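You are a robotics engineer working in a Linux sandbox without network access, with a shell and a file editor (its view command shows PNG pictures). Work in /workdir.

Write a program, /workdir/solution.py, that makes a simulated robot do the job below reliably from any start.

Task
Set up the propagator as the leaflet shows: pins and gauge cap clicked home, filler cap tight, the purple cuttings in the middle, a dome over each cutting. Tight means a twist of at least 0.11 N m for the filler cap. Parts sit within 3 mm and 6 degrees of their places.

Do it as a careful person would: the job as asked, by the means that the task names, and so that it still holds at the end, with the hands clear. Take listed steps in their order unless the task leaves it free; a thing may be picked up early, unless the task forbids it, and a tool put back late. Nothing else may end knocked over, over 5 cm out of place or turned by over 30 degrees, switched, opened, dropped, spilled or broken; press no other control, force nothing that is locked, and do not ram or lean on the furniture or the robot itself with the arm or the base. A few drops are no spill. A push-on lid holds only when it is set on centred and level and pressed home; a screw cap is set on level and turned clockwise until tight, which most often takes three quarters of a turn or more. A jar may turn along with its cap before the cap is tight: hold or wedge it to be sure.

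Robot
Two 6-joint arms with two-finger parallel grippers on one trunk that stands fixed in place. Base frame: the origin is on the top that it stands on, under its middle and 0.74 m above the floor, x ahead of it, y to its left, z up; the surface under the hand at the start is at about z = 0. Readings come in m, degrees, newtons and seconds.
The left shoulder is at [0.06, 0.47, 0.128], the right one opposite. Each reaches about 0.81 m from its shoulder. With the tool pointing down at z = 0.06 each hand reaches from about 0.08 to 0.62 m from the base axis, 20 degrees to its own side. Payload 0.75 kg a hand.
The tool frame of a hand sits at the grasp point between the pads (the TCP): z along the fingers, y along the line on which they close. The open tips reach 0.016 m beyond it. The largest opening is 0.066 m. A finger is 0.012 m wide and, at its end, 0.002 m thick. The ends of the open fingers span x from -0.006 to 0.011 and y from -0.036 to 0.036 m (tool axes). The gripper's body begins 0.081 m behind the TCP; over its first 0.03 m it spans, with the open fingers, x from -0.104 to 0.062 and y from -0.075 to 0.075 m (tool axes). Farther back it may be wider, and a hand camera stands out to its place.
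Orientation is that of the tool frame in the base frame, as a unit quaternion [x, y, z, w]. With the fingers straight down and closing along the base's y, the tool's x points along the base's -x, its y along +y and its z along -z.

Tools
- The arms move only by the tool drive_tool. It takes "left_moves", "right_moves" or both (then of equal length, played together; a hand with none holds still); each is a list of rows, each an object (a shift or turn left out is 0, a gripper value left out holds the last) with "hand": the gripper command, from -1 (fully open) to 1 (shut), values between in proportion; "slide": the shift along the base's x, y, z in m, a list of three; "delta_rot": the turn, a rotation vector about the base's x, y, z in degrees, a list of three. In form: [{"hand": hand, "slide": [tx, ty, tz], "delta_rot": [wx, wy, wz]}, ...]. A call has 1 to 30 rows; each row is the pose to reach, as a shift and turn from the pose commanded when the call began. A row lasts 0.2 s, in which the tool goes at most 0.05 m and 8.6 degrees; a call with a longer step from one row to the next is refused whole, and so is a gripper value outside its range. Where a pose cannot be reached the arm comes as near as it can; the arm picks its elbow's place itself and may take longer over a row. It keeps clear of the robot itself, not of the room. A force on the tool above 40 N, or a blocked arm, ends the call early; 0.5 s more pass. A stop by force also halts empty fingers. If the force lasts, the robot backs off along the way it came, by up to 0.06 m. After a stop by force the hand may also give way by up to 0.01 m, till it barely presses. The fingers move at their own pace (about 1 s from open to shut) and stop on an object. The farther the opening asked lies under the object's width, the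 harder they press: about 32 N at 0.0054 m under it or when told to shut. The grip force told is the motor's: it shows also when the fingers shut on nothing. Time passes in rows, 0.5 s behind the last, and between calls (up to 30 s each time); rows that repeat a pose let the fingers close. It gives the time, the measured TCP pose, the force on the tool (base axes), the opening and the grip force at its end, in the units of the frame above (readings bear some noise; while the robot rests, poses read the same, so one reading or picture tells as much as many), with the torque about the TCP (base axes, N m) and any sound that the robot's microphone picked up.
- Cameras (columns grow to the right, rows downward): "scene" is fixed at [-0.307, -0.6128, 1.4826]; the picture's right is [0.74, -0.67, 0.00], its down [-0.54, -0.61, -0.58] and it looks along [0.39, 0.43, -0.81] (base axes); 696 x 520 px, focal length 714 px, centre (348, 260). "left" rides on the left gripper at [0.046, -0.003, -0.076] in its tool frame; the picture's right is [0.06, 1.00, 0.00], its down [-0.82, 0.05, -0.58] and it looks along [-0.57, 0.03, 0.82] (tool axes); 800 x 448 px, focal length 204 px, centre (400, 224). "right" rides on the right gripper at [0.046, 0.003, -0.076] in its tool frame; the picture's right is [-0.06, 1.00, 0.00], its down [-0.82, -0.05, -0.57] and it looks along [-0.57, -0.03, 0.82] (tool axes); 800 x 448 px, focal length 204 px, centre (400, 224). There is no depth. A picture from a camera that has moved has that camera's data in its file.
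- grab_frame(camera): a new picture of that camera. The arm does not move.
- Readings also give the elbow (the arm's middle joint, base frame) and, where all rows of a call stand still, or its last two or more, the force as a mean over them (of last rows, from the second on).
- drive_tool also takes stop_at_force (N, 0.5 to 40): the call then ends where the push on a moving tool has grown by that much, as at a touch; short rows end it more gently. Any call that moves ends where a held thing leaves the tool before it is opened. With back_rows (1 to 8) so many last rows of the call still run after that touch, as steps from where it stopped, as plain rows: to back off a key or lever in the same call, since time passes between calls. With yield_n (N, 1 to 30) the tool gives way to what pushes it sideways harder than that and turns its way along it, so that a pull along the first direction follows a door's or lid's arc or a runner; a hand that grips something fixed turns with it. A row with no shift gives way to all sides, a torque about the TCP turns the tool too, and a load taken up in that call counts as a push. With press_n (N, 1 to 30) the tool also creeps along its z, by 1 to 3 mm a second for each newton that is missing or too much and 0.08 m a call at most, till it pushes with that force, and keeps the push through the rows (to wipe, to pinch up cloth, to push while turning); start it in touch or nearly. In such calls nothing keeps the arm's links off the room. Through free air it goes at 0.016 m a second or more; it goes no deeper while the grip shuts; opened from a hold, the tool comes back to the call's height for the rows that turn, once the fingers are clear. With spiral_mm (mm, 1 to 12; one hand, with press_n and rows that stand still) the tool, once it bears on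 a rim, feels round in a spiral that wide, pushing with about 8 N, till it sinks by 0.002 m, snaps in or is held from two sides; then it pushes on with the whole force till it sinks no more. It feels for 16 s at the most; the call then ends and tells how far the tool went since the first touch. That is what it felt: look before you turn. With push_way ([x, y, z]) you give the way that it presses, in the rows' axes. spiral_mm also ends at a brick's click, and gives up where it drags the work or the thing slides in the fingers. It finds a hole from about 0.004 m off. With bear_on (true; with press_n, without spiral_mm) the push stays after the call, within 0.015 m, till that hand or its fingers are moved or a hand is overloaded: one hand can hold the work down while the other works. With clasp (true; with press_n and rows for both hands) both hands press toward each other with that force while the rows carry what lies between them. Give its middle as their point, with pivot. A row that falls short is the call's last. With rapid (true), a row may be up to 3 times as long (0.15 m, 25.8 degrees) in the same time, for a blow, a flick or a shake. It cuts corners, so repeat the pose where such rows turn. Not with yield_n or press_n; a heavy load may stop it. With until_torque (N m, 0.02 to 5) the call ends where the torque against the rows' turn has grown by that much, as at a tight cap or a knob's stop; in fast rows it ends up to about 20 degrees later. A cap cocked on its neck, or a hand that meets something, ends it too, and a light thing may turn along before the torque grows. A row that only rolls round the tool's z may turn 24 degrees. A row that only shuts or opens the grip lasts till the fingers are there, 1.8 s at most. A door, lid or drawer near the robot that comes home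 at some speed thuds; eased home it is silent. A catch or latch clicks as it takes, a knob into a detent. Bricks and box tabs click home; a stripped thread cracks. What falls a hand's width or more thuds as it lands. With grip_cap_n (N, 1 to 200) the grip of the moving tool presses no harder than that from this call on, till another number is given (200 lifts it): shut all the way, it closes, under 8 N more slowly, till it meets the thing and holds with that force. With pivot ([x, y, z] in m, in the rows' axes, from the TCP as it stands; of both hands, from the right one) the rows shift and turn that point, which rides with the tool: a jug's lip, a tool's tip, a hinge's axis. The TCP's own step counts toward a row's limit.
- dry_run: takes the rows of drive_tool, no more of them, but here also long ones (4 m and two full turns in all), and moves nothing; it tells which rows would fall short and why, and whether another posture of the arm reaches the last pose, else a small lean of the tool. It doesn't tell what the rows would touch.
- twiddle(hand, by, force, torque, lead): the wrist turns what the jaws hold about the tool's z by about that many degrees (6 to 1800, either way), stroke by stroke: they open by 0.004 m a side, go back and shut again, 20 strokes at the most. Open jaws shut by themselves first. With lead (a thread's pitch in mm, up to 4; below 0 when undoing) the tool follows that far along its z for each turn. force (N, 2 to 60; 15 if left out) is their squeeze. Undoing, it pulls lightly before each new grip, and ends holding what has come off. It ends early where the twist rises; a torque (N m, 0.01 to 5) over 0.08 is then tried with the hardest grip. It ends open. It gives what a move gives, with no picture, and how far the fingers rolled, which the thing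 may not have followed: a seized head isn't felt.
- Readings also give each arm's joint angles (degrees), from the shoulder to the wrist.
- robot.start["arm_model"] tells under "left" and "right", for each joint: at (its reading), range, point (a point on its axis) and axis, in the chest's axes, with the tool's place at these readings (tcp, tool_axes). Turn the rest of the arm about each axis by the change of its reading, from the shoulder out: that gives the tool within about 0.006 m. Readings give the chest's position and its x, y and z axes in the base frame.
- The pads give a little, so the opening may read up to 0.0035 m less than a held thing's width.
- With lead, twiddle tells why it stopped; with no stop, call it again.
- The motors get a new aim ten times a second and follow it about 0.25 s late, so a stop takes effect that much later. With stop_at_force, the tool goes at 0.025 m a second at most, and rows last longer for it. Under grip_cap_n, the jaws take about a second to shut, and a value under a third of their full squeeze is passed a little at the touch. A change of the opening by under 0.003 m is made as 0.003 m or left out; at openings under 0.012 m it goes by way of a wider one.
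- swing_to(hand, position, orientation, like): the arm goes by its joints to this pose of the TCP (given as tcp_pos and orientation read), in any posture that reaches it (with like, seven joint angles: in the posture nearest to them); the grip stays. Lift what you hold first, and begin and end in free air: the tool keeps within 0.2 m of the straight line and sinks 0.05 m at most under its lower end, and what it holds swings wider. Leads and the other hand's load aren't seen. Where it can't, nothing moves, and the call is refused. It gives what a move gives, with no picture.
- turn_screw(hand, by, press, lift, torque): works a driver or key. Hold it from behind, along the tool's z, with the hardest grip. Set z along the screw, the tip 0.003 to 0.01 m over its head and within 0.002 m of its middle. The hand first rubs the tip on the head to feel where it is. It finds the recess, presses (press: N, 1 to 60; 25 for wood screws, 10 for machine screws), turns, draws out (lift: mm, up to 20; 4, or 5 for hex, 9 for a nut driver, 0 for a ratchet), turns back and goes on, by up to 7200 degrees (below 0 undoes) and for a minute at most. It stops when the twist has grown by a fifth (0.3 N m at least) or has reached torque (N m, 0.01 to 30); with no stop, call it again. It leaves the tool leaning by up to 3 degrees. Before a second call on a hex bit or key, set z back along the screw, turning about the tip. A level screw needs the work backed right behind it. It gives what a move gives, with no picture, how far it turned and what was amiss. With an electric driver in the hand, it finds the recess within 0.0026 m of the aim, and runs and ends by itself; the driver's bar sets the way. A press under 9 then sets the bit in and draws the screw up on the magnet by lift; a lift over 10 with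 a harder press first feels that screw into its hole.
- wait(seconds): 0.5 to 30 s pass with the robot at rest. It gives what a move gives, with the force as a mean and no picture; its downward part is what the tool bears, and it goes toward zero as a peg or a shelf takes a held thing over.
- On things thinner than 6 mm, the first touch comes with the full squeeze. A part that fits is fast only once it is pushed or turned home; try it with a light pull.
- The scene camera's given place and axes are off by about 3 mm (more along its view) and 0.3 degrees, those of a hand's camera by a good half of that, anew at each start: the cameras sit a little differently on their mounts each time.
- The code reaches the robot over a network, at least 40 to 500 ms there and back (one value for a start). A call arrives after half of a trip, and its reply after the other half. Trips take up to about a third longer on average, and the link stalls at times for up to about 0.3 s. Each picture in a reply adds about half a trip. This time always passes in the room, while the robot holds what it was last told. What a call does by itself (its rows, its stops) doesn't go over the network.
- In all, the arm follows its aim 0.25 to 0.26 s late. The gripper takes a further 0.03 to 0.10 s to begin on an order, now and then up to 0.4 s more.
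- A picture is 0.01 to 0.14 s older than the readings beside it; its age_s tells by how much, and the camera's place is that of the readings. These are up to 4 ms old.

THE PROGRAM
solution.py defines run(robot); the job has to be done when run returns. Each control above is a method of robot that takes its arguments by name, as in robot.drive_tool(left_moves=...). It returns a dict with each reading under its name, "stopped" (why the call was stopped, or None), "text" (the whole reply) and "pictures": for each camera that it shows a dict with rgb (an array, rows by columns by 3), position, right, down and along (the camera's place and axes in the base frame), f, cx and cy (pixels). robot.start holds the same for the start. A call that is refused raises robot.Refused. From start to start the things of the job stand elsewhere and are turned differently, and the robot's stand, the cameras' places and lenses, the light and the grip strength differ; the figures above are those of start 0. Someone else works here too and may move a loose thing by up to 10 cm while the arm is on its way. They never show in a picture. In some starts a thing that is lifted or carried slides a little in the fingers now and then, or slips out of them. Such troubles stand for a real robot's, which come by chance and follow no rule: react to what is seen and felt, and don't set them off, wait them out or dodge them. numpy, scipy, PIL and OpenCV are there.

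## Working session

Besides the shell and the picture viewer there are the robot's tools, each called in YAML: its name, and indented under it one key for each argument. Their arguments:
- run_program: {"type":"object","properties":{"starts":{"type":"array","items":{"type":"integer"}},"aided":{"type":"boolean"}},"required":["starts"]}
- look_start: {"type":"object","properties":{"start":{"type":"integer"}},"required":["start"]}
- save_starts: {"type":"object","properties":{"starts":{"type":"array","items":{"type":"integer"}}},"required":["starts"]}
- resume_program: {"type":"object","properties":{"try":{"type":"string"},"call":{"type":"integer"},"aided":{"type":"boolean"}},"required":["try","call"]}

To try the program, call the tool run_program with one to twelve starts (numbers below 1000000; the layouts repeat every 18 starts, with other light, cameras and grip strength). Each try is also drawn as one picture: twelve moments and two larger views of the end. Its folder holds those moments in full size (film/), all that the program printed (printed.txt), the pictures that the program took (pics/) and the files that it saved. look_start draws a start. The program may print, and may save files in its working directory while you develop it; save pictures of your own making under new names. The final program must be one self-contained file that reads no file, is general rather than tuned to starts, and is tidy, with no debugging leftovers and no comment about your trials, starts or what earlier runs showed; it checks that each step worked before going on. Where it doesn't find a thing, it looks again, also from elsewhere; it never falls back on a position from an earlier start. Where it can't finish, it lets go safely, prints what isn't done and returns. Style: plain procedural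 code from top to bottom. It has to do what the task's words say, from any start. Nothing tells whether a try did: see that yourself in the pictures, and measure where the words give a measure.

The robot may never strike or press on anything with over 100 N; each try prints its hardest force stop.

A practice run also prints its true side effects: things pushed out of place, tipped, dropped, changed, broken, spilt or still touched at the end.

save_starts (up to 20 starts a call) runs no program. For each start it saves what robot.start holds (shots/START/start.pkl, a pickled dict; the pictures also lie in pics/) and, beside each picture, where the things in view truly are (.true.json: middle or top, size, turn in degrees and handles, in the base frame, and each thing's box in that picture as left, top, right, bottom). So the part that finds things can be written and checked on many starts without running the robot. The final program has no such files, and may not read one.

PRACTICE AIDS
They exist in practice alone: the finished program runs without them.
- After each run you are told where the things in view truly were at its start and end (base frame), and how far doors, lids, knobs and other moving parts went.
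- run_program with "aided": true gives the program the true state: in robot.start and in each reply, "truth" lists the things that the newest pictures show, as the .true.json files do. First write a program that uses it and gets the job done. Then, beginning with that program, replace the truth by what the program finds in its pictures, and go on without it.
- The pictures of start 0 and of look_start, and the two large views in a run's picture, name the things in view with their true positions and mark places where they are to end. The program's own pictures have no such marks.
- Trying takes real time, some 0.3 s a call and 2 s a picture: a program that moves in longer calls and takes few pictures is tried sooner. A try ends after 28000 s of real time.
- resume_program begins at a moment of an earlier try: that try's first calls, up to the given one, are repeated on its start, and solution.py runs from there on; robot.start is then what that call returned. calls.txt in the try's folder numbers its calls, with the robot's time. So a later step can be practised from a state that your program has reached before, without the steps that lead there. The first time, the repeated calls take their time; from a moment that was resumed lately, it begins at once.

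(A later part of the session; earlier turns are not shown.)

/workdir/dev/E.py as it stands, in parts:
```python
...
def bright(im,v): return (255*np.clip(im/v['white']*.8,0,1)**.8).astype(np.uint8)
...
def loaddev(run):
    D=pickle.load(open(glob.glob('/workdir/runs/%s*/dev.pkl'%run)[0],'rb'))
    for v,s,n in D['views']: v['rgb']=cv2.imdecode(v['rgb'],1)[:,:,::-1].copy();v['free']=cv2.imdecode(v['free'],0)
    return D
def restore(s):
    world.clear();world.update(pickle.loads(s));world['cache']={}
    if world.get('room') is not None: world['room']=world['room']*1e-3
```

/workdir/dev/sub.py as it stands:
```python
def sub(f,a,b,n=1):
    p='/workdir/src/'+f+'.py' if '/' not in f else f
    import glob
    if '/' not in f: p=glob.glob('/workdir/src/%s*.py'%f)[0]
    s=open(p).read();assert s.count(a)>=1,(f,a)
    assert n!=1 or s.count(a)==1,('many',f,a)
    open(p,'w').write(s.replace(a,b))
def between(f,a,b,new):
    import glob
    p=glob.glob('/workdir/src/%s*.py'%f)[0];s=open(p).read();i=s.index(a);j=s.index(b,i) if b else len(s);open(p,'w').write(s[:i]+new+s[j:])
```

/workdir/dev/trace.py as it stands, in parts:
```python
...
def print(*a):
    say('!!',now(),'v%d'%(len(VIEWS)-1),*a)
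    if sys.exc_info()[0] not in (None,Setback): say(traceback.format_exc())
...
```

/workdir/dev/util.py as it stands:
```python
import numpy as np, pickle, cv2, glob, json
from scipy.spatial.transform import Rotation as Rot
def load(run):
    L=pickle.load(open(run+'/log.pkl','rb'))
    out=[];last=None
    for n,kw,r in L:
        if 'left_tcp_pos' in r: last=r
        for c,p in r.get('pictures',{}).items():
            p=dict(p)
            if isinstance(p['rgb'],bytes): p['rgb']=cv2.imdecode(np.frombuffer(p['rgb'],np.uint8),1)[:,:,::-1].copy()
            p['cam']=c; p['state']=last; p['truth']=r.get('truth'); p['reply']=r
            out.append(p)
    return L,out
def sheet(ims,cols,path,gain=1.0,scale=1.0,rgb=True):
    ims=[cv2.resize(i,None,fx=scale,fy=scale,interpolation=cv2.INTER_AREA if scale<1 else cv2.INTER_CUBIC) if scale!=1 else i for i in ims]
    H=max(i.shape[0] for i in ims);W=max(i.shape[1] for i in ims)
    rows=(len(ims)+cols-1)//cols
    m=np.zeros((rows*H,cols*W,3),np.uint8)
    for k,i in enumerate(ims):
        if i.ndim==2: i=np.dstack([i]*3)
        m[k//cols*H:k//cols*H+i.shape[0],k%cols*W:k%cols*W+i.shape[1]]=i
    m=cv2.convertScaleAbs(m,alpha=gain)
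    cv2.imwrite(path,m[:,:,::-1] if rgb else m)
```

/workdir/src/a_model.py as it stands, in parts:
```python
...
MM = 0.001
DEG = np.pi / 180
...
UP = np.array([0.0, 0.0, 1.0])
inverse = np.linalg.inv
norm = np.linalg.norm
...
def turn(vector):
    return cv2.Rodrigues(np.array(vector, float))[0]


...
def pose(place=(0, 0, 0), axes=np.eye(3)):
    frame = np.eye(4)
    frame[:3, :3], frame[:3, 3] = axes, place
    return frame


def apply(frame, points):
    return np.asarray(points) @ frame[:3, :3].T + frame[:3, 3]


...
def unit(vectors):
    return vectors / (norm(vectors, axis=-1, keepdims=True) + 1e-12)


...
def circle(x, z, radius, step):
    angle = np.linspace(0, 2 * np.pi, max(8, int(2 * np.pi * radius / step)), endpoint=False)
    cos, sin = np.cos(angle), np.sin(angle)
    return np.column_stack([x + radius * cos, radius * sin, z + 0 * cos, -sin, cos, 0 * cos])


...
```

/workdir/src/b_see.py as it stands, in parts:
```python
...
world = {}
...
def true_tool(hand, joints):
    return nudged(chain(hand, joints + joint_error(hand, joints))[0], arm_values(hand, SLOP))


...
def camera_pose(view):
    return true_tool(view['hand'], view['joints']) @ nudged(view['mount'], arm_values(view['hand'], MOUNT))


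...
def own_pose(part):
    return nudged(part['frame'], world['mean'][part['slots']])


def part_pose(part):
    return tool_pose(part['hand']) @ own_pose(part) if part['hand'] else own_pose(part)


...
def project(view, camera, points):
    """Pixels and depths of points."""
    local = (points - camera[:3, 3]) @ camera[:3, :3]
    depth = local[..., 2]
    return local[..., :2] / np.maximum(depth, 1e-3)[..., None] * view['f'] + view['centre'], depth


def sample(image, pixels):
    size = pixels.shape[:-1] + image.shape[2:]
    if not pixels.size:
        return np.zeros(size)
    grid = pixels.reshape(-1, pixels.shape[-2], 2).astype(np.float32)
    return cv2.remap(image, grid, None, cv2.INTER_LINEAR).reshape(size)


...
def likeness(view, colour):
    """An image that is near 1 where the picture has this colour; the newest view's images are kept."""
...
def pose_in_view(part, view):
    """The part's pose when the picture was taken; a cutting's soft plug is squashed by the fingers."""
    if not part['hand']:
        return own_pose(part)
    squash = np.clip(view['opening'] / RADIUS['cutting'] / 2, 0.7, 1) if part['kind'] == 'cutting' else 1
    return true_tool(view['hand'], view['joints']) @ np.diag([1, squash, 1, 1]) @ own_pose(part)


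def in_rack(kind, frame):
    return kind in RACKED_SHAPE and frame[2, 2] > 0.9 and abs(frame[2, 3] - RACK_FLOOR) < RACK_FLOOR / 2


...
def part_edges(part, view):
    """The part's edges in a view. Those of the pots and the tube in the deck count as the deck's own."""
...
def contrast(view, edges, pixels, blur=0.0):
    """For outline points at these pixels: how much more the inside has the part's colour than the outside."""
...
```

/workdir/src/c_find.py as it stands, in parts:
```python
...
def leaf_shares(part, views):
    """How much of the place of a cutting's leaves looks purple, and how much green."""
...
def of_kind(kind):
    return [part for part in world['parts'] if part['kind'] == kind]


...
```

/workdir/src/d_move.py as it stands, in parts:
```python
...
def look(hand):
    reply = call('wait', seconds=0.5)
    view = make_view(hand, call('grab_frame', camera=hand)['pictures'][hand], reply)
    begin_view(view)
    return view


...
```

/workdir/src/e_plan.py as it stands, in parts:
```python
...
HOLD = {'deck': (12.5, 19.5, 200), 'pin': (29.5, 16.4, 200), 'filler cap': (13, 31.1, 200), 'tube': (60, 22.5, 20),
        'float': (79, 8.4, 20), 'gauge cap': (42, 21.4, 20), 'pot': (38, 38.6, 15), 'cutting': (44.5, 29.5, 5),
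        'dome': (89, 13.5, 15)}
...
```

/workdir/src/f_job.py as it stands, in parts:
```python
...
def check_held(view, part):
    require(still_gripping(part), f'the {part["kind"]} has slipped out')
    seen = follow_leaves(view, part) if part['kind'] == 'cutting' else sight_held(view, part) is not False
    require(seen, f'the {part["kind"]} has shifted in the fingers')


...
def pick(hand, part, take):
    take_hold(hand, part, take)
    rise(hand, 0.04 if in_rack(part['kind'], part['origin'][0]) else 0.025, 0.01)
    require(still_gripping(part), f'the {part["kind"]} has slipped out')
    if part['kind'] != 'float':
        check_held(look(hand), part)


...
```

View /workdir/v/a.png

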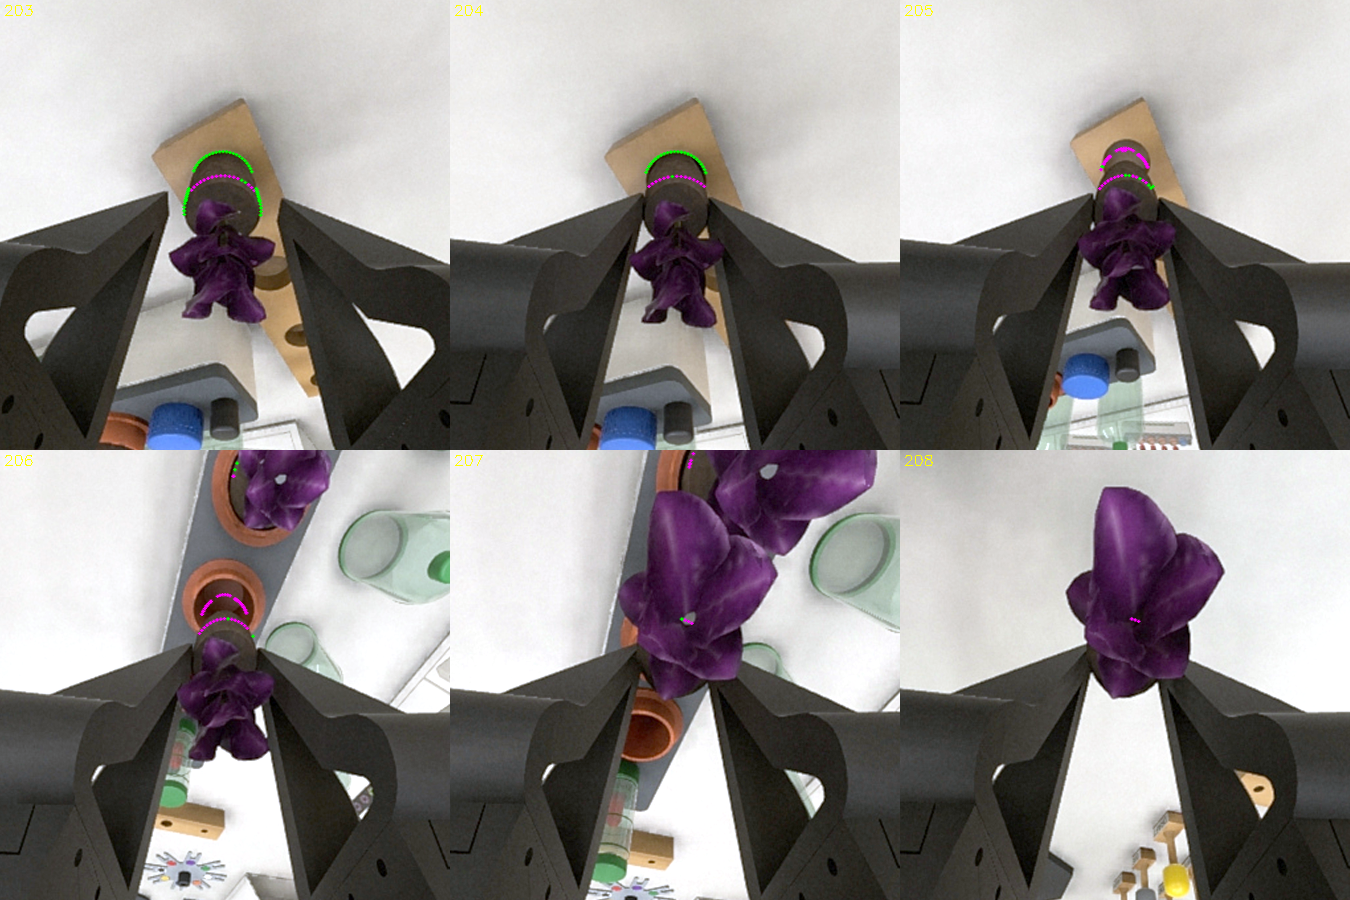

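```bash
cd /workdir/dev && export OPENBLAS_NUM_THREADS=1 && cat > t41.py <<'E'
from E import *
def spots_of(part):
    held=own_pose(part);axis=held[:3,2];side=unit(np.array([0,1.,0])-axis*axis[1])
    a,b=np.mgrid[-24:24.1:1.,50:104:1.].reshape(2,-1)*MM
    return held[:3,3]+a[:,None]*side+b[:,None]*axis
def patch(view,pts):
    im=cv2.GaussianBlur(likeness(view,'leaf'),(0,0),1.5)
    return sample(im,project(view,camera_pose(view),apply(true_tool(view['hand'],view['joints']),pts))[0])
for run in sys.argv[1:]:
    D=loaddev(run);ref=None;last=-9
    for n,(v,s,c) in enumerate(D['views']):
        if not s: continue
        w=pickle.loads(s);held=[p for p in w['parts'] if p['hand'] and p['kind']=='cutting']
        if not held: ref=None;continue
        restore(s);part=[p for p in world['parts'] if p['hand']][0]
        if ref is None:
            pts=spots_of(part);v0=D['views'][n-1][0];ref=patch(v0,pts);H=own_pose(part);print(run,'racked' if in_rack('cutting',part['origin'][0]) else 'table','lean %d'%(np.arccos(-H[2,2])/DEG),end=': ')
        piv=apply(H,UP*HOLD['cutting'][0]*MM);res=[]
        G=[(sl,p,y) for sl in np.arange(-1,9.) for p in np.arange(-24,25,1.5) for y in (-1,0,1)]
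        P=np.array([(pts-piv-H[:3,2]*sl*MM)@turn([0,p*DEG,0]).T+piv+[0,y*MM,0] for sl,p,y in G])
        X=patch(v,P);X=X-X.mean(1,keepdims=True);r=ref-ref.mean();fit=X@r/norm(X,axis=1)/norm(r)
        k=fit.argmax();G=np.array(G);f0=fit[(G==0).all(1)][0];fs=fit[G[:,1]==0].max();fp=fit[G[:,0]==0].max()
        print('v%d s%d p%.0f y%d %.3f (0:%.2f s:%.3f p:%.3f)'%(n,*G[k],fit[k],f0,fs,fp) if f0<.985 else 'v%d .'%n,end='; ')
        if not (n+1<len(D['views']) and D['views'][n+1][1] and any(p['hand'] for p in pickle.loads(D['views'][n+1][1])['parts'])): print()
E
python t41.py 029_start30 029_start27 028_start26 029_start28 028_start20 2>&1 | cut -c1-420
```

```text
029_start30 racked lean 0: v189 s1 p0 y0 0.973 (0:0.96 s:0.973 p:0.973); v190 s2 p0 y0 0.977 (0:0.95 s:0.977 p:0.970); v191 s2 p0 y0 0.972 (0:0.94 s:0.972 p:0.967); v192 s2 p0 y0 0.975 (0:0.96 s:0.975 p:0.971); 
029_start30 racked lean 0: v197 .; v198 s-1 p-2 y0 0.943 (0:0.94 s:0.943 p:0.943); v199 s0 p0 y0 0.957 (0:0.96 s:0.957 p:0.957); v200 s0 p0 y0 0.943 (0:0.94 s:0.943 p:0.943); 
029_start30 racked lean 0: v205 s6 p-4 y0 0.872 (0:0.67 s:0.860 p:0.845); v206 s7 p0 y-1 0.857 (0:0.66 s:0.857 p:0.836); v207 s8 p-21 y-1 0.690 (0:0.22 s:0.367 p:0.662); 
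029_start30 table lean 90: v216 .; v217 s0 p3 y0 0.961 (0:0.96 s:0.960 p:0.961); 
029_start30 table lean 50: v221 .; v222 s0 p3 y0 0.895 (0:0.89 s:0.889 p:0.895); v223 s0 p4 y0 0.878 (0:0.87 s:0.871 p:0.878); v224 s0 p3 y0 0.923 (0:0.92 s:0.920 p:0.923); 
029_start30 table lean 0: v229 .; v230 .; v231 .; v232 .; 
029_start27 table lean 0: v139 .; v140 s2 p0 y0 0.973 (0:0.94 s:0.973 p:0.966); v141 s3 p2 y0 0.974 (0:0.95 s:0.973 p:0.965); v142 s-1 p-2 y0 0.973 (0:0.97 s:0.972 p:0.972); 
029_start27 table lean 14: v152 s0 p-2 y0 0.974 (0:0.97 s:0.970 p:0.974); v153 s2 p6 y0 0.887 (0:0.88 s:0.885 p:0.885); v154 s1 p4 y0 0.890 (0:0.89 s:0.885 p:0.887); v155 s1 p2 y0 0.866 (0:0.86 s:0.862 p:0.866); 
029_start27 table lean 0: v160 .; v161 s0 p-2 y0 0.975 (0:0.97 s:0.971 p:0.975); v162 s0 p-2 y0 0.977 (0:0.97 s:0.976 p:0.977); v163 s-1 p-2 y0 0.973 (0:0.97 s:0.971 p:0.972); 
029_start27 racked lean 0: v168 s2 p0 y0 0.975 (0:0.95 s:0.975 p:0.972); v169 s1 p0 y0 0.964 (0:0.95 s:0.964 p:0.963); v170 s2 p0 y0 0.961 (0:0.94 s:0.961 p:0.958); v171 s1 p0 y0 0.960 (0:0.95 s:0.960 p:0.959); 
028_start26 racked lean 0: v133 s0 p0 y0 0.972 (0:0.97 s:0.972 p:0.972); v134 s-1 p-2 y0 0.922 (0:0.92 s:0.921 p:0.921); v135 s-1 p-2 y0 0.922 (0:0.92 s:0.921 p:0.921); v136 s-1 p-2 y0 0.930 (0:0.93 s:0.927 p:0.927); 
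028_start26 table lean 49: v141 s-1 p3 y0 0.990 (0:0.98 s:0.984 p:0.984); v142 s4 p8 y1 0.883 (0:0.62 s:0.872 p:0.795); 
028_start26 table lean 0: v150 s1 p2 y0 0.984 (0:0.98 s:0.984 p:0.984); v151 s0 p0 y0 0.975 (0:0.98 s:0.975 p:0.975); v152 s0 p0 y0 0.979 (0:0.98 s:0.979 p:0.979); v153 s0 p0 y0 0.976 (0:0.98 s:0.976 p:0.976); 
028_start26 table lean 0: v158 s0 p0 y0 0.984 (0:0.98 s:0.984 p:0.984); v159 s0 p0 y0 0.980 (0:0.98 s:0.980 p:0.980); v160 s0 p0 y0 0.974 (0:0.97 s:0.974 p:0.974); v161 s0 p0 y0 0.978 (0:0.98 s:0.978 p:0.978); 
028_start26 racked lean 0: v166 .; v167 s1 p2 y0 0.950 (0:0.95 s:0.950 p:0.947); v168 s1 p2 y0 0.954 (0:0.95 s:0.952 p:0.951); v169 s1 p0 y0 0.953 (0:0.95 s:0.953 p:0.951); v170 s0 p0 y0 0.951 (0:0.95 s:0.951 p:0.951); 
029_start28 racked lean 0: v134 s1 p0 y0 0.984 (0:0.96 s:0.984 p:0.981); v135 s0 p-2 y0 0.980 (0:0.97 s:0.977 p:0.980); v136 s0 p-2 y0 0.981 (0:0.96 s:0.980 p:0.981); v137 s0 p-2 y0 0.978 (0:0.96 s:0.975 p:0.978); 
029_start28 racked lean 0: v142 s2 p2 y0 0.947 (0:0.92 s:0.946 p:0.941); v143 s1 p0 y0 0.843 (0:0.83 s:0.843 p:0.839); v144 s1 p0 y0 0.838 (0:0.83 s:0.838 p:0.836); v145 s1 p0 y0 0.844 (0:0.83 s:0.844 p:0.843); 
029_start28 racked lean 0: v150 s1 p0 y0 0.954 (0:0.91 s:0.954 p:0.952); v151 s0 p-2 y0 0.882 (0:0.88 s:0.880 p:0.882); v152 s0 p-2 y0 0.885 (0:0.88 s:0.884 p:0.885); v153 s0 p-2 y0 0.878 (0:0.85 s:0.877 p:0.878); 
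029_start28 racked lean 0: v158 .; v159 .; v160 .; v161 .; 
028_start20 racked lean 0: v140 s2 p0 y0 0.956 (0:0.92 s:0.956 p:0.950); v141 s2 p0 y0 0.948 (0:0.93 s:0.948 p:0.946); v142 s1 p0 y0 0.948 (0:0.93 s:0.948 p:0.947); v143 s1 p0 y0 0.948 (0:0.93 s:0.948 p:0.945); 
028_start20 racked lean 0: v148 s3 p0 y0 0.912 (0:0.83 s:0.912 p:0.903); v149 s1 p-3 y0 0.840 (0:0.82 s:0.838 p:0.838); v150 s3 p-2 y0 0.834 (0:0.81 s:0.834 p:0.830); v151 s0 p-2 y0 0.846 (0:0.84 s:0.845 p:0.846); 
028_start20 table lean 0: v156 .; v157 s0 p0 y0 0.979 (0:0.98 s:0.979 p:0.979); v158 s0 p0 y0 0.979 (0:0.98 s:0.979 p:0.979); v159 s1 p0 y0 0.974 (0:0.97 s:0.974 p:0.974); 
028_start20 table lean 0: v164 .; v165 s-1 p-2 y0 0.978 (0:0.98 s:0.977 p:0.977); v166 s-1 p-2 y0 0.980 (0:0.98 s:0.978 p:0.978); v167 s-1 p0 y0 0.978 (0:0.97 s:0.978 p:0.975); 
```

```bash
cd /workdir/dev && export OPENBLAS_NUM_THREADS=1 && cat > t42.py <<'E'
from E import *
ims=[];size=170
for a in sys.argv[1:]:
    run,vs=a.split(':');D=loaddev(run)
    for n in map(int,vs.split(',')):
        v,s,c=D['views'][n];restore(s);p=[p for p in world['parts'] if p['hand']][0]
        c=project(v,camera_pose(v),apply(pose_in_view(p,v),[UP*.03]))[0][0];r=50;S=size/2/r;M=np.array([[S,0,size/2-S*c[0]],[0,S,size/2-S*c[1]]])
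        im=bright(cv2.warpAffine(v['rgb'],M,(size,size),flags=cv2.INTER_CUBIC)*1.3,v);lk=np.dstack([(255*np.clip(cv2.warpAffine(likeness(v,'brown'),M,(size,size)),0,1)).astype(np.uint8)]*3).copy()
        e=part_edges(p,v)
        for u in e['pixels']: cv2.circle(lk,tuple(np.round((u*S+M[:,2])*16).astype(int)),12,(255,0,255),-1,cv2.LINE_AA,4)
        cv2.putText(im,run[-2:]+' %d'%n,(3,15),0,.5,(255,255,0));ims+=[im,lk]
sheet(ims,8,'/workdir/v/a.png')
E
python t42.py 029_start30:189,191,197,199,205,206,222,223,229,231 029_start27:140,141,153,154,162,170 028_start26:135,141,142,152,169 029_start28:136,144,152 028_start20:140,142,148,150
```

```text
(no output)
```

View /workdir/v/a.png

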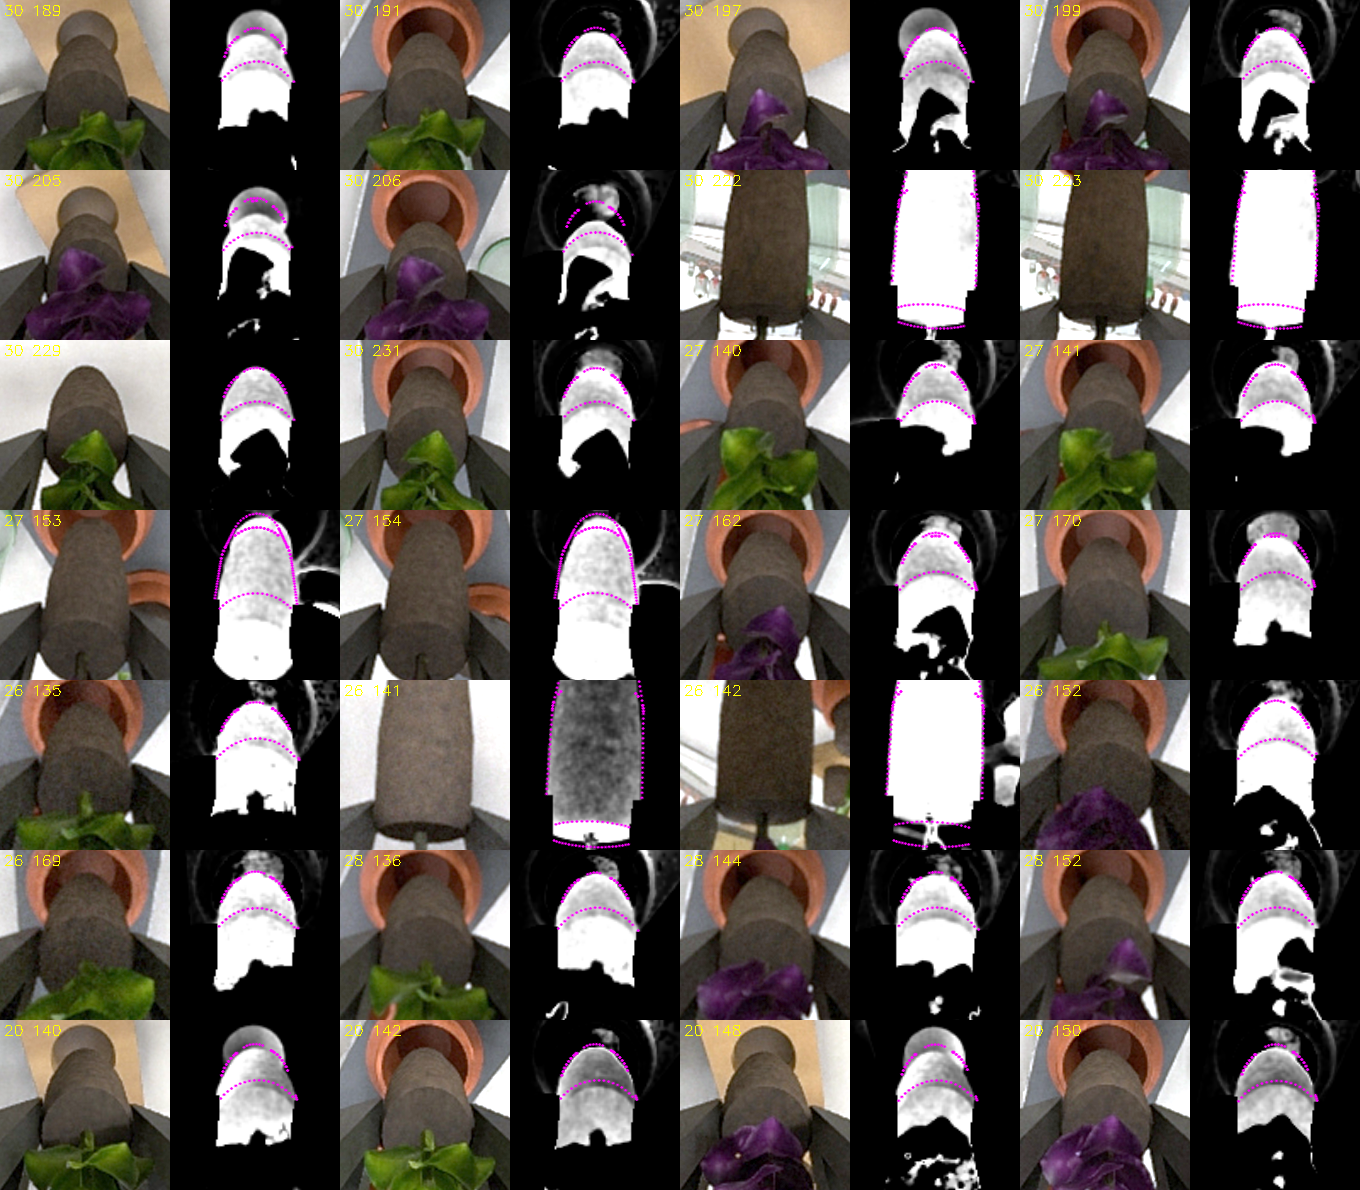

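```bash
cd /workdir/dev && export OPENBLAS_NUM_THREADS=1 && cat sub.py && python - <<'E'
from sub import *
between('f_','def leaves_in_hand','def still_gripping','''def leaf_pixel(view, part):
    return project(view, camera_pose(view), apply(pose_in_view(part, view), UP * 0.07))[0]


def leaves_in_hand(view, part, half):
    """A patch of the picture around the leaves of a held cutting, bright where they are."""
    image = cv2.GaussianBlur(likeness(view, 'leaf'), (0, 0), 2)
    return cv2.getRectSubPix(image, (2 * half, 2 * half), leaf_pixel(view, part).tolist())


def follow_leaves(view, part):
    """Little of a cutting's plug shows in the fingers, so its leaves tell whether it has moved.
    The plug's outline then tells how much of that is a slide, and how much a pivot between the pads."""
    fits = cv2.matchTemplate(leaves_in_hand(view, part, 85), part['leaves'], cv2.TM_CCOEFF_NORMED)
    _, fit, _, corner = cv2.minMaxLoc(fits)
    shift, held, tried = np.array(corner) - 30, part['frame'], []
    if fit < 0.55 or abs(shift[0]) > 9 or abs(shift[1]) > 24:
        return False
    if abs(shift[1]) > 3:
        row, pinch = leaf_pixel(view, part)[1] + shift[1], pose(apply(held, UP * HOLD['cutting'][0] * MM))
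        for slide in range(-5, 8):
            rows = []
            for pivot in (-10, 10, None):
                pivot = 20 * (row - rows[0]) / (rows[1] - rows[0]) - 10 if pivot is None else pivot
                part['frame'] = pinch @ pose(axes=turn([0, pivot * DEG, 0])) @ inverse(pinch) @ held @ pose(-slide * MM * UP)
                rows.append(leaf_pixel(view, part)[1])
            edges = part_edges(part, view)
            outline = contrast(view, edges, edges['pixels']).sum() / (len(edges['pixels']) + 10)
            tried.append((outline - 0.01 * abs(slide) - 0.005 * abs(pivot), slide, part['frame'], pivot))
        part['frame'] = max(tried)[2]
        world['dbg'] = [(t[1], round(float(t[3])), round(float(t[0]), 2)) for t in sorted(tried)[::-1][:4]]
    return True


''')
E
cat > t43.py <<'E'
from E import *
ims=[];size=170
for run in sys.argv[1:]:
    D=loaddev(run);ref=None
    for n,(v,s,c) in enumerate(D['views']):
        if not s: continue
        w=pickle.loads(s);held=[p for p in w['parts'] if p['hand'] and p['kind']=='cutting']
        if not held: ref=None;continue
        restore(s);part=[p for p in world['parts'] if p['hand']][0]
        if ref is None: F=part['frame'];ref=leaves_in_hand(D['views'][n-1][0],part,55)
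        part['frame']=F;part['leaves']=ref;world['dbg']=None
        _,fit,_,cc=cv2.minMaxLoc(cv2.matchTemplate(leaves_in_hand(v,part,85),ref,cv2.TM_CCOEFF_NORMED))
        ok=follow_leaves(v,part);F=part['frame']
        if world['dbg'] or not ok:
            print(run,n,ok,round(fit,2),np.array(cc)-30,world['dbg']);p=part
        if world['dbg'] or not ok or ims and last==(run,n-1):
            last=(run,n) if world['dbg'] else None
            c=project(v,camera_pose(v),apply(pose_in_view(part,v),[UP*.03]))[0][0];r=60;S=size/2/r;M=np.array([[S,0,size/2-S*c[0]],[0,S,size/2-S*c[1]]])
            im=bright(cv2.warpAffine(v['rgb'],M,(size,size),flags=cv2.INTER_CUBIC)*1.3,v);e=part_edges(part,v)
            for u in e['pixels']: cv2.circle(im,tuple(np.round((u*S+M[:,2])*16).astype(int)),10,(0,255,255),-1,cv2.LINE_AA,4)
            cv2.putText(im,run[-2:]+' %d'%n,(3,15),0,.5,(255,255,0));ims.append(im)
sheet(ims,8,'/workdir/v/a.png')
E
python t43.py 029_start30 029_start27 029_start25 029_start29 028_start26 029_start28 028_start20 028_start21 028_start22 028_start23 028_start24
```

```text
def sub(f,a,b,n=1):
    p='/workdir/src/'+f+'.py' if '/' not in f else f
    import glob
    if '/' not in f: p=glob.glob('/workdir/src/%s*.py'%f)[0]
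    s=open(p).read();assert s.count(a)>=1,(f,a)
    assert n!=1 or s.count(a)==1,('many',f,a)
    open(p,'w').write(s.replace(a,b))
def between(f,a,b,new):
    import glob
    p=glob.glob('/workdir/src/%s*.py'%f)[0];s=open(p).read();i=s.index(a);j=s.index(b,i) if b else len(s);open(p,'w').write(s[:i]+new+s[j:])
029_start30 191 True 0.99 [ 1 -4] [(1, -2, 0.54), (0, -4, 0.39), (2, -1, 0.26), (-1, -5, 0.17)]
029_start30 205 True 0.9 [  0 -12] [(2, -11, 0.26), (1, -12, 0.22), (3, -10, 0.21), (0, -13, 0.08)]
029_start30 207 False 0.27 [ -4 -30] None
029_start27 140 True 0.97 [ 0 -4] [(3, 1, 0.46), (2, 0, 0.34), (4, 3, 0.28), (5, 5, 0.19)]
029_start27 142 True 0.97 [1 5] [(4, 15, 0.0), (0, 6, -0.0), (3, 13, -0.01), (5, 18, -0.02)]
029_start27 170 True 0.98 [ 0 -4] [(1, -2, 0.34), (0, -3, 0.27), (2, 0, 0.21), (3, 2, 0.14)]
029_start25 139 True 0.99 [ 0 -4] [(0, -3, 0.39), (1, -1, 0.34), (-1, -4, 0.25), (4, 4, 0.14)]
028_start26 142 True 0.89 [  2 -12] [(5, 10, 0.14), (6, 69, -0.42), (4, -90, -0.5), (7, 111, -0.61)]
028_start20 140 True 0.98 [ 0 -4] [(0, -3, 0.25), (1, -2, 0.24), (-1, -5, 0.14), (4, 3, 0.11)]
028_start20 148 True 0.93 [ 0 -5] [(1, -3, 0.2), (0, -4, 0.17), (6, 6, 0.15), (5, 4, 0.11)]
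028_start21 166 True 0.82 [ 1 -5] [(6, 6, 0.24), (7, 9, 0.18), (1, -3, 0.14), (0, -4, 0.14)]
028_start22 155 True 0.94 [ 0 -4] [(0, -3, 0.17), (6, 8, 0.15), (-1, -4, 0.14), (4, 3, 0.11)]
028_start22 171 True 0.98 [ 0 -4] [(0, -3, 0.21), (5, 5, 0.18), (1, -2, 0.18), (6, 7, 0.12)]
028_start23 137 True 0.97 [ 2 -7] [(1, -5, 0.23), (2, -4, 0.16), (0, -6, 0.15), (7, 4, 0.14)]
028_start23 140 True 0.97 [0 4] [(0, 5, -0.02), (7, 17, -0.02), (-1, 3, -0.03), (-2, 2, -0.03)]
028_start23 145 True 0.84 [-1 -5] [(6, 5, 0.16), (1, -3, 0.14), (0, -4, 0.11), (7, 7, 0.09)]
028_start23 154 True 0.97 [ 1 -4] [(2, -1, 0.3), (1, -2, 0.21), (3, 1, 0.18), (0, -3, 0.09)]
028_start23 161 True 0.99 [ 1 -4] [(0, -3, 0.14), (6, 7, 0.13), (1, -2, 0.12), (5, 5, 0.1)]
028_start24 165 True 0.98 [ 1 -4] [(0, -3, 0.19), (6, 8, 0.18), (5, 5, 0.16), (1, -2, 0.13)]
028_start24 173 True 0.96 [ 0 -5] [(0, -4, 0.29), (1, -3, 0.15), (-1, -6, 0.15), (5, 4, 0.14)]
028_start24 181 True 0.96 [ 0 -4] [(-1, -5, 0.14), (3, 2, 0.14), (0, -3, 0.13), (5, 6, 0.13)]
```

View /workdir/v/a.png

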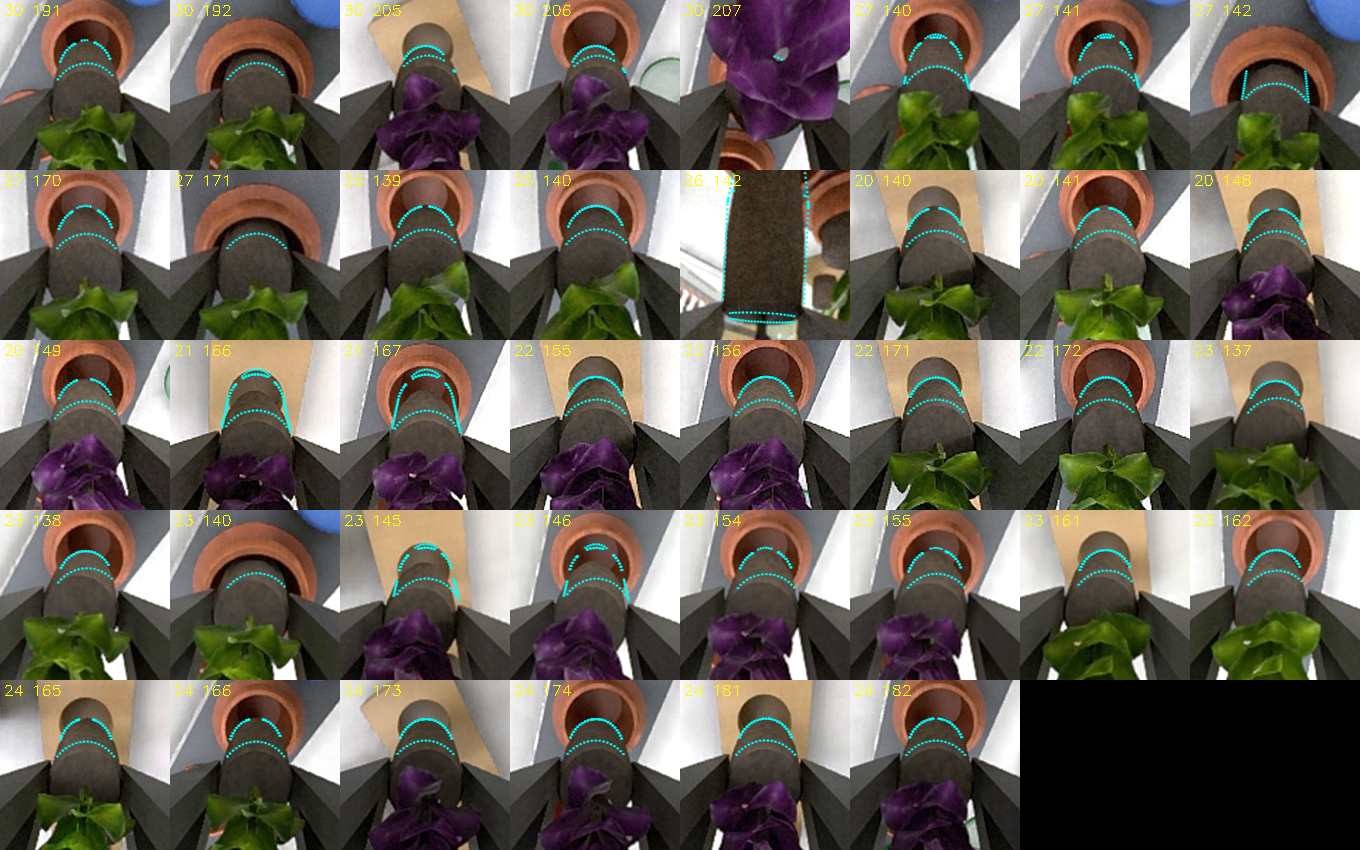

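```bash
cd /workdir/dev && export OPENBLAS_NUM_THREADS=1 && python - <<'E'
from sub import *
between('f_','def follow_leaves','def still_gripping','''def follow_leaves(view, part):
    """Little of a cutting's plug shows in the fingers, so its leaves tell whether it has moved.
    The plug's outline then tells how much of that is a slide, and how much a pivot between the pads."""
    fits = cv2.matchTemplate(leaves_in_hand(view, part, 85), part['leaves'], cv2.TM_CCOEFF_NORMED)
    _, fit, _, corner = cv2.minMaxLoc(fits)
    shift, held, tried = np.array(corner) - 30, part['frame'], []
    row, pinch = leaf_pixel(view, part)[1] + shift[1], pose(apply(held, UP * HOLD['cutting'][0] * MM))
    for slide, pivot in [(slide, pivot) for slide in range(-4, 8) for pivot in range(-16, 17)]:
        part['frame'] = pinch @ pose(axes=turn([0, pivot * DEG, 0])) @ inverse(pinch) @ held @ pose(-slide * MM * UP)
        miss = abs(leaf_pixel(view, part)[1] - row)
        if miss < 2.5 and fit > 0.55 and abs(shift[0]) < 10:
            edges = part_edges(part, view)
            outline = contrast(view, edges, edges['pixels']).sum() / (len(edges['pixels']) + 10)
            tried.append((outline - 0.025 * abs(slide) - 0.018 * abs(pivot) - 0.01 * miss ** 2, len(tried), part['frame'], slide, pivot))
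    part['frame'] = max(tried)[2] if tried else held
    world['dbg'] = [(t[3], t[4], round(float(t[0]), 2)) for t in sorted(tried)[::-1][:4]]
    return bool(tried)


''')
s=open('t43.py').read()
s=s.replace("if ref is None: F=part['frame'];ref=leaves_in_hand(D['views'][n-1][0],part,55)","if ref is None: F=part['frame'];ref=leaves_in_hand(D['views'][n-1][0],part,55);continue")
s=s.replace("if world['dbg'] or not ok:","big=not ok or abs(world['dbg'][0][0])>1 or abs(world['dbg'][0][1])>2\n        if big:").replace("if world['dbg'] or not ok or ims and last==(run,n-1):","if big:").replace("print(run,n,","print(run,n,round(part_pose(part)[2,3]*1e3),")
open('t43.py','w').write(s)
E
time python t43.py 029_start30 029_start27 029_start25 029_start29 028_start26 029_start28 028_start20 028_start21 028_start22 028_start23 028_start24
```

```text
Traceback (most recent call last):
  File "/workdir/dev/t43.py", line 16, in <module>
    print(run,n,round(part_pose(part)[2,3]*1e3),ok,round(fit,2),np.array(cc)-30,world['dbg']);p=part
                      ~~~~~~~~~^^^^^^
  File "/workdir/src/b_see.py", line 67, in part_pose
    return tool_pose(part['hand']) @ own_pose(part) if part['hand'] else own_pose(part)
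           ~~~~~~~~~^^^^^^^^^^^^^^
  File "/workdir/src/b_see.py", line 45, in tool_pose
    return true_tool(hand, read_joints(hand, world['reply']))
                                             ~~~~~^^^^^^^^^
KeyError: 'reply'

real	0m3.033s
user	0m2.491s
sys	0m0.341s
```

View /workdir/v/a.png

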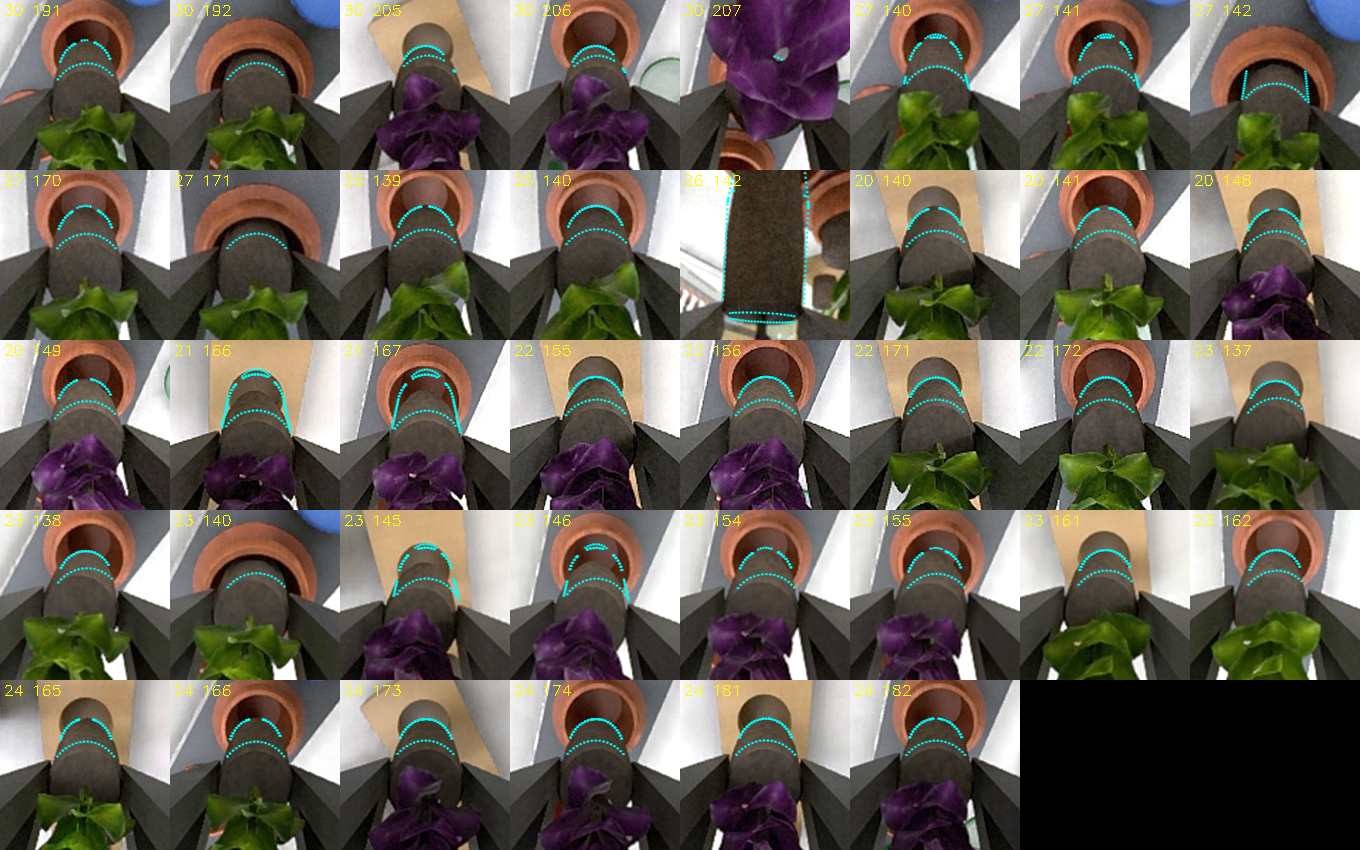

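```bash
cd /workdir/dev && export OPENBLAS_NUM_THREADS=1 && sed -i 's/round(part_pose(part)\[2,3\]/round(pose_in_view(part,v)[2,3]/' t43.py && time python t43.py 029_start30 029_start27 029_start25 029_start29 028_start26 029_start28 028_start20 028_start21 028_start22 028_start23 028_start24
```

```text
029_start30 190 92 True 0.99 [ 0 -3] [(0, -3, 0.52), (1, -3, 0.48), (0, -2, 0.45), (-1, -3, 0.44)]
029_start30 206 93 True 0.92 [ -1 -11] [(1, -9, 0.37), (2, -10, 0.37), (1, -10, 0.36), (0, -9, 0.36)]
029_start30 207 51 False 0.24 [ -4 -30] []
029_start27 140 92 True 0.97 [ 0 -4] [(3, 1, 0.41), (3, 0, 0.37), (2, 1, 0.37), (4, 1, 0.37)]
029_start27 142 47 True 0.97 [1 5] [(-2, 1, -0.07), (-2, 2, -0.07), (-3, 0, -0.08), (0, 4, -0.08)]
029_start25 139 94 True 0.99 [ 0 -4] [(1, -3, 0.35), (1, -2, 0.35), (0, -2, 0.34), (0, -3, 0.34)]
029_start29 126 95 True 0.93 [-1 -3] [(0, -5, 0.33), (0, -4, 0.3), (0, -3, 0.29), (-1, -5, 0.27)]
029_start29 128 45 True 0.93 [-2  3] [(0, 3, -0.0), (0, 2, -0.01), (-1, 0, -0.01), (0, 4, -0.01)]
028_start26 142 88 True 0.89 [  2 -12] [(5, 0, 0.37), (6, -1, 0.34), (6, 0, 0.33), (5, 1, 0.32)]
028_start20 149 93 True 0.85 [ 0 -4] [(0, -3, 0.31), (0, -2, 0.31), (1, -3, 0.31), (1, -2, 0.31)]
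028_start20 150 85 True 0.85 [ 0 -2] [(2, 1, 0.31), (2, 0, 0.31), (1, 1, 0.3), (1, 0, 0.28)]
028_start21 177 48 True 0.95 [0 1] [(-2, -2, 0.25), (0, 0, 0.22), (-3, -2, 0.22), (-1, -1, 0.21)]
028_start22 156 94 True 0.86 [ 0 -4] [(0, -3, 0.39), (1, -3, 0.39), (0, -2, 0.34), (2, -3, 0.33)]
028_start22 157 85 True 0.86 [ 0 -2] [(2, 1, 0.36), (1, 1, 0.36), (3, 1, 0.32), (2, 2, 0.32)]
028_start22 172 96 True 0.97 [ 0 -3] [(0, -3, 0.36), (0, -4, 0.31), (-1, -3, 0.31), (1, -3, 0.3)]
028_start23 138 93 True 0.97 [ 2 -6] [(1, -4, 0.27), (1, -3, 0.27), (2, -4, 0.26), (2, -3, 0.25)]
028_start23 146 91 True 0.87 [-1 -5] [(3, -2, 0.17), (2, -1, 0.17), (2, -2, 0.16), (1, -2, 0.14)]
028_start23 154 93 True 0.97 [ 1 -4] [(2, 0, 0.26), (2, -1, 0.24), (1, -1, 0.21), (3, -1, 0.21)]
028_start23 162 93 True 0.99 [ 1 -4] [(2, 0, 0.13), (3, 0, 0.11), (2, -1, 0.1), (1, -1, 0.09)]
028_start24 166 95 True 0.96 [ 0 -3] [(0, -3, 0.4), (0, -4, 0.38), (-1, -3, 0.38), (1, -4, 0.37)]
028_start24 174 93 True 0.94 [ 0 -5] [(0, -4, 0.43), (1, -4, 0.4), (0, -5, 0.37), (1, -5, 0.36)]
028_start24 182 94 True 0.89 [ 0 -5] [(0, -3, 0.39), (0, -4, 0.39), (1, -4, 0.37), (1, -3, 0.37)]
real	1m40.257s
user	1m36.712s
sys	0m2.106s
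```

```bash
cd /workdir/dev && export OPENBLAS_NUM_THREADS=1 && python - <<'E'
from sub import *
sub('f_',""", len(tried), part['frame'], slide, pivot))""",""", len(tried), part['frame']))""")
sub('f_',"""    world['dbg'] = [(t[3], t[4], round(float(t[0]), 2)) for t in sorted(tried)[::-1][:4]]\n""","")
sub('f_',"""    if part['kind'] != 'float':
        check_held(look(hand), part)""","""    if part['kind'] not in ('float', 'cutting'):
        check_held(look(hand), part)""")
E
cat > t44.py <<'E'
from E import *
import re
for run in sys.argv[1:]:
    D=loaddev(run);out=open(glob.glob('/workdir/runs/%s*/out.txt'%run)[0]).read();print(run,end=' ')
    for m in re.finditer(r'PLAN \d+ v(\d+) cutting@\[ *(-?\d+) +(-?\d+) +(\d+)\]( ax)?',out):
        n=int(m[1]);P=np.array([int(m[k]) for k in (2,3,4)])*MM;r=[]
        for k in (n,n+1):
            v,s,c=D['views'][k]
            if not s: continue
            restore(s);p=min(of_kind('cutting'),key=lambda p:norm(apply(own_pose(p),UP*.05)-P))
            if not p['hand']: r.append('%.2f'%leaf_shares(p,[v]).max())
        print('L' if m[5] else '','/'.join(r),end=' ')
    print()
E
python t44.py 029_start30 029_start27 029_start25 029_start29 028_start26 029_start28 028_start20 028_start21 028_start22 028_start23 028_start24
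grep -h -A14 "^PLAN.*gauge cap" ../runs/02[789]*/out.txt | grep "lower.* 3\.\]\|push\|snap\|PLAN.*gauge" | grep -v via | cut -c1-90 | awk '/PLAN/{printf "\n"} /lower/{printf "%s ",$NF} /push/{printf "p%s(%s) ",$3,$(NF-2)} /snap/{printf "SNAP "}' | head -40
```

```text
029_start30  0.98/0.94  0.93/0.89  0.86/0.78 L 0.95/0.96 L 0.91/0.92  0.98/0.94 
029_start27  0.98/0.92  0.26/0.81 L 0.70/0.46  0.96/0.78  0.95/0.95 
029_start25  0.98/0.96  0.84/0.75  0.88/0.76  0.97/0.96 
029_start29  0.92/0.78  0.72/0.58  0.89/0.76  0.97/0.98 
028_start26  0.94/0.88 L 0.94/0.83  0.80/0.81  0.91/0.80  0.98/0.94 
029_start28  0.94/0.96  0.84/0.64  0.95/0.70  0.98/0.96 
028_start20  0.94/0.88  0.88/0.70  0.90/0.87  0.95/0.87 
028_start21  0.96/0.85  0.79/0.51  0.93/0.90  0.98/0.96 
028_start22  0.98/0.95  0.88/0.69  0.87/0.75  0.91/0.92 
028_start23  0.97/0.93  0.80/0.74  0.87/0.84  0.98/0.98 
028_start24  0.98/0.90  0.79/0.72  0.89/0.73  0.98/0.98 

SNAP p6(1.31]) 
p6(2.44]) p11(2.52]) SNAP p16(1.32]) 
6.33] p6(2.53]) SNAP p11(1.53]) 
7.49] 7.58] 7.51] 2.85] p6(1.64]) 
6.41] p6(1.87]) SNAP p11(1.19]) 
7.42] ] p6(2.39]) SNAP p11(1.66]) 
2.61] p6(]) p11(1.61]) p16(1.48]) SNAP p21(0.58]) 
3.09] p6(3.77]) p11(3.25]) p16(]) SNAP p21(2.65]) 
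1.85] p6(3.11]) SNAP p11(2.05]) 
] 4.44] SNAP p6(1.52]) 
6.24] p6(2.43]) p11(2.32]) SNAP p16(1.41]) 
2.97] p6(1.09]) p11(0.87]) p16(0.87]) SNAP p21(-0.21]) 
6.99] 6.75] 7.41] 6.88] 7.79] 
6.01] p6(4.79]) SNAP p11(3.99]) 
```

```bash
cd /workdir/dev && python - <<'E'
import pickle,glob,numpy as np
for f in sorted(glob.glob('/workdir/runs/02[89]*/dev.pkl')):
    L=pickle.load(open(f,'rb'))['log'];out=[]
    for n,(name,kw,r) in enumerate(L):
        if name=='drive_tool' and 'grip_cap_n' in kw:
            h='left' if 'left_moves' in kw else 'right'
            if kw[h+'_moves'][0]['hand']==1 and r[h+'_tcp_pos'][2]<.04:
                k=n-1;F=[]
                while L[k][0]=='drive_tool' and 'grip_cap_n' not in L[k][1]: F.append(L[k][2][h+'_wrist_force'][2]);k-=1
                out.append('%d:%d/%.0f'%(r[h+'_width']*1e3,len(F),max(F+[r[h+'_wrist_force'][2]])))
    print(f.split('/')[-2],' '.join(out))
E
```

```text
028_start20 18:1/4 15:6/10 15:1/5 15:1/3 30:1/11 20:2/12 21:1/0
028_start21 18:1/6 15:1/7 15:1/7 15:1/4 15:1/5 15:1/6 15:1/4 30:1/12 21:1/2 20:1/4
028_start22 18:1/4 15:1/3 15:1/2 15:1/11 15:1/0 15:2/3 30:1/5 21:1/1 21:3/4
028_start23 18:1/9 15:2/5 15:1/4 15:6/12 30:1/8 21:1/6 21:2/5
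028_start24 18:1/8 15:1/1 15:1/4 15:1/8 15:1/4 30:1/6 7:1/0 7:3/5 20:5/19 21:1/4
028_start26 18:1/8 15:1/3 15:6/14 15:2/1 15:6/8 30:1/5 30:1/9 25:1/6 12:1/1 12:2/4 12:2/4 12:1/2 12:1/-1 12:1/0 12:3/1 12:2/-1 12:1/2
029_start25 18:1/8 15:2/7 15:2/6 30:1/12 20:1/6
029_start27 18:1/2 15:6/7 15:1/8 15:2/4 30:1/7 21:1/6 21:2/7
029_start28 18:3/2 15:2/3 15:6/9 15:4/10 30:2/7 20:1/9 21:1/3
029_start29 18:1/5 15:1/3 15:1/3 15:6/14 30:1/11 20:1/5
029_start30 18:1/8 15:5/1 15:3/5 28:6/30 15:4/6 30:1/13 30:1/10 20:1/0 21:6/10 20:6/5 25:6/2 24:6/4
029_start31 18:1/6 15:1/2 15:3/3 15:2/2 15:3/6 30:2/-0
```

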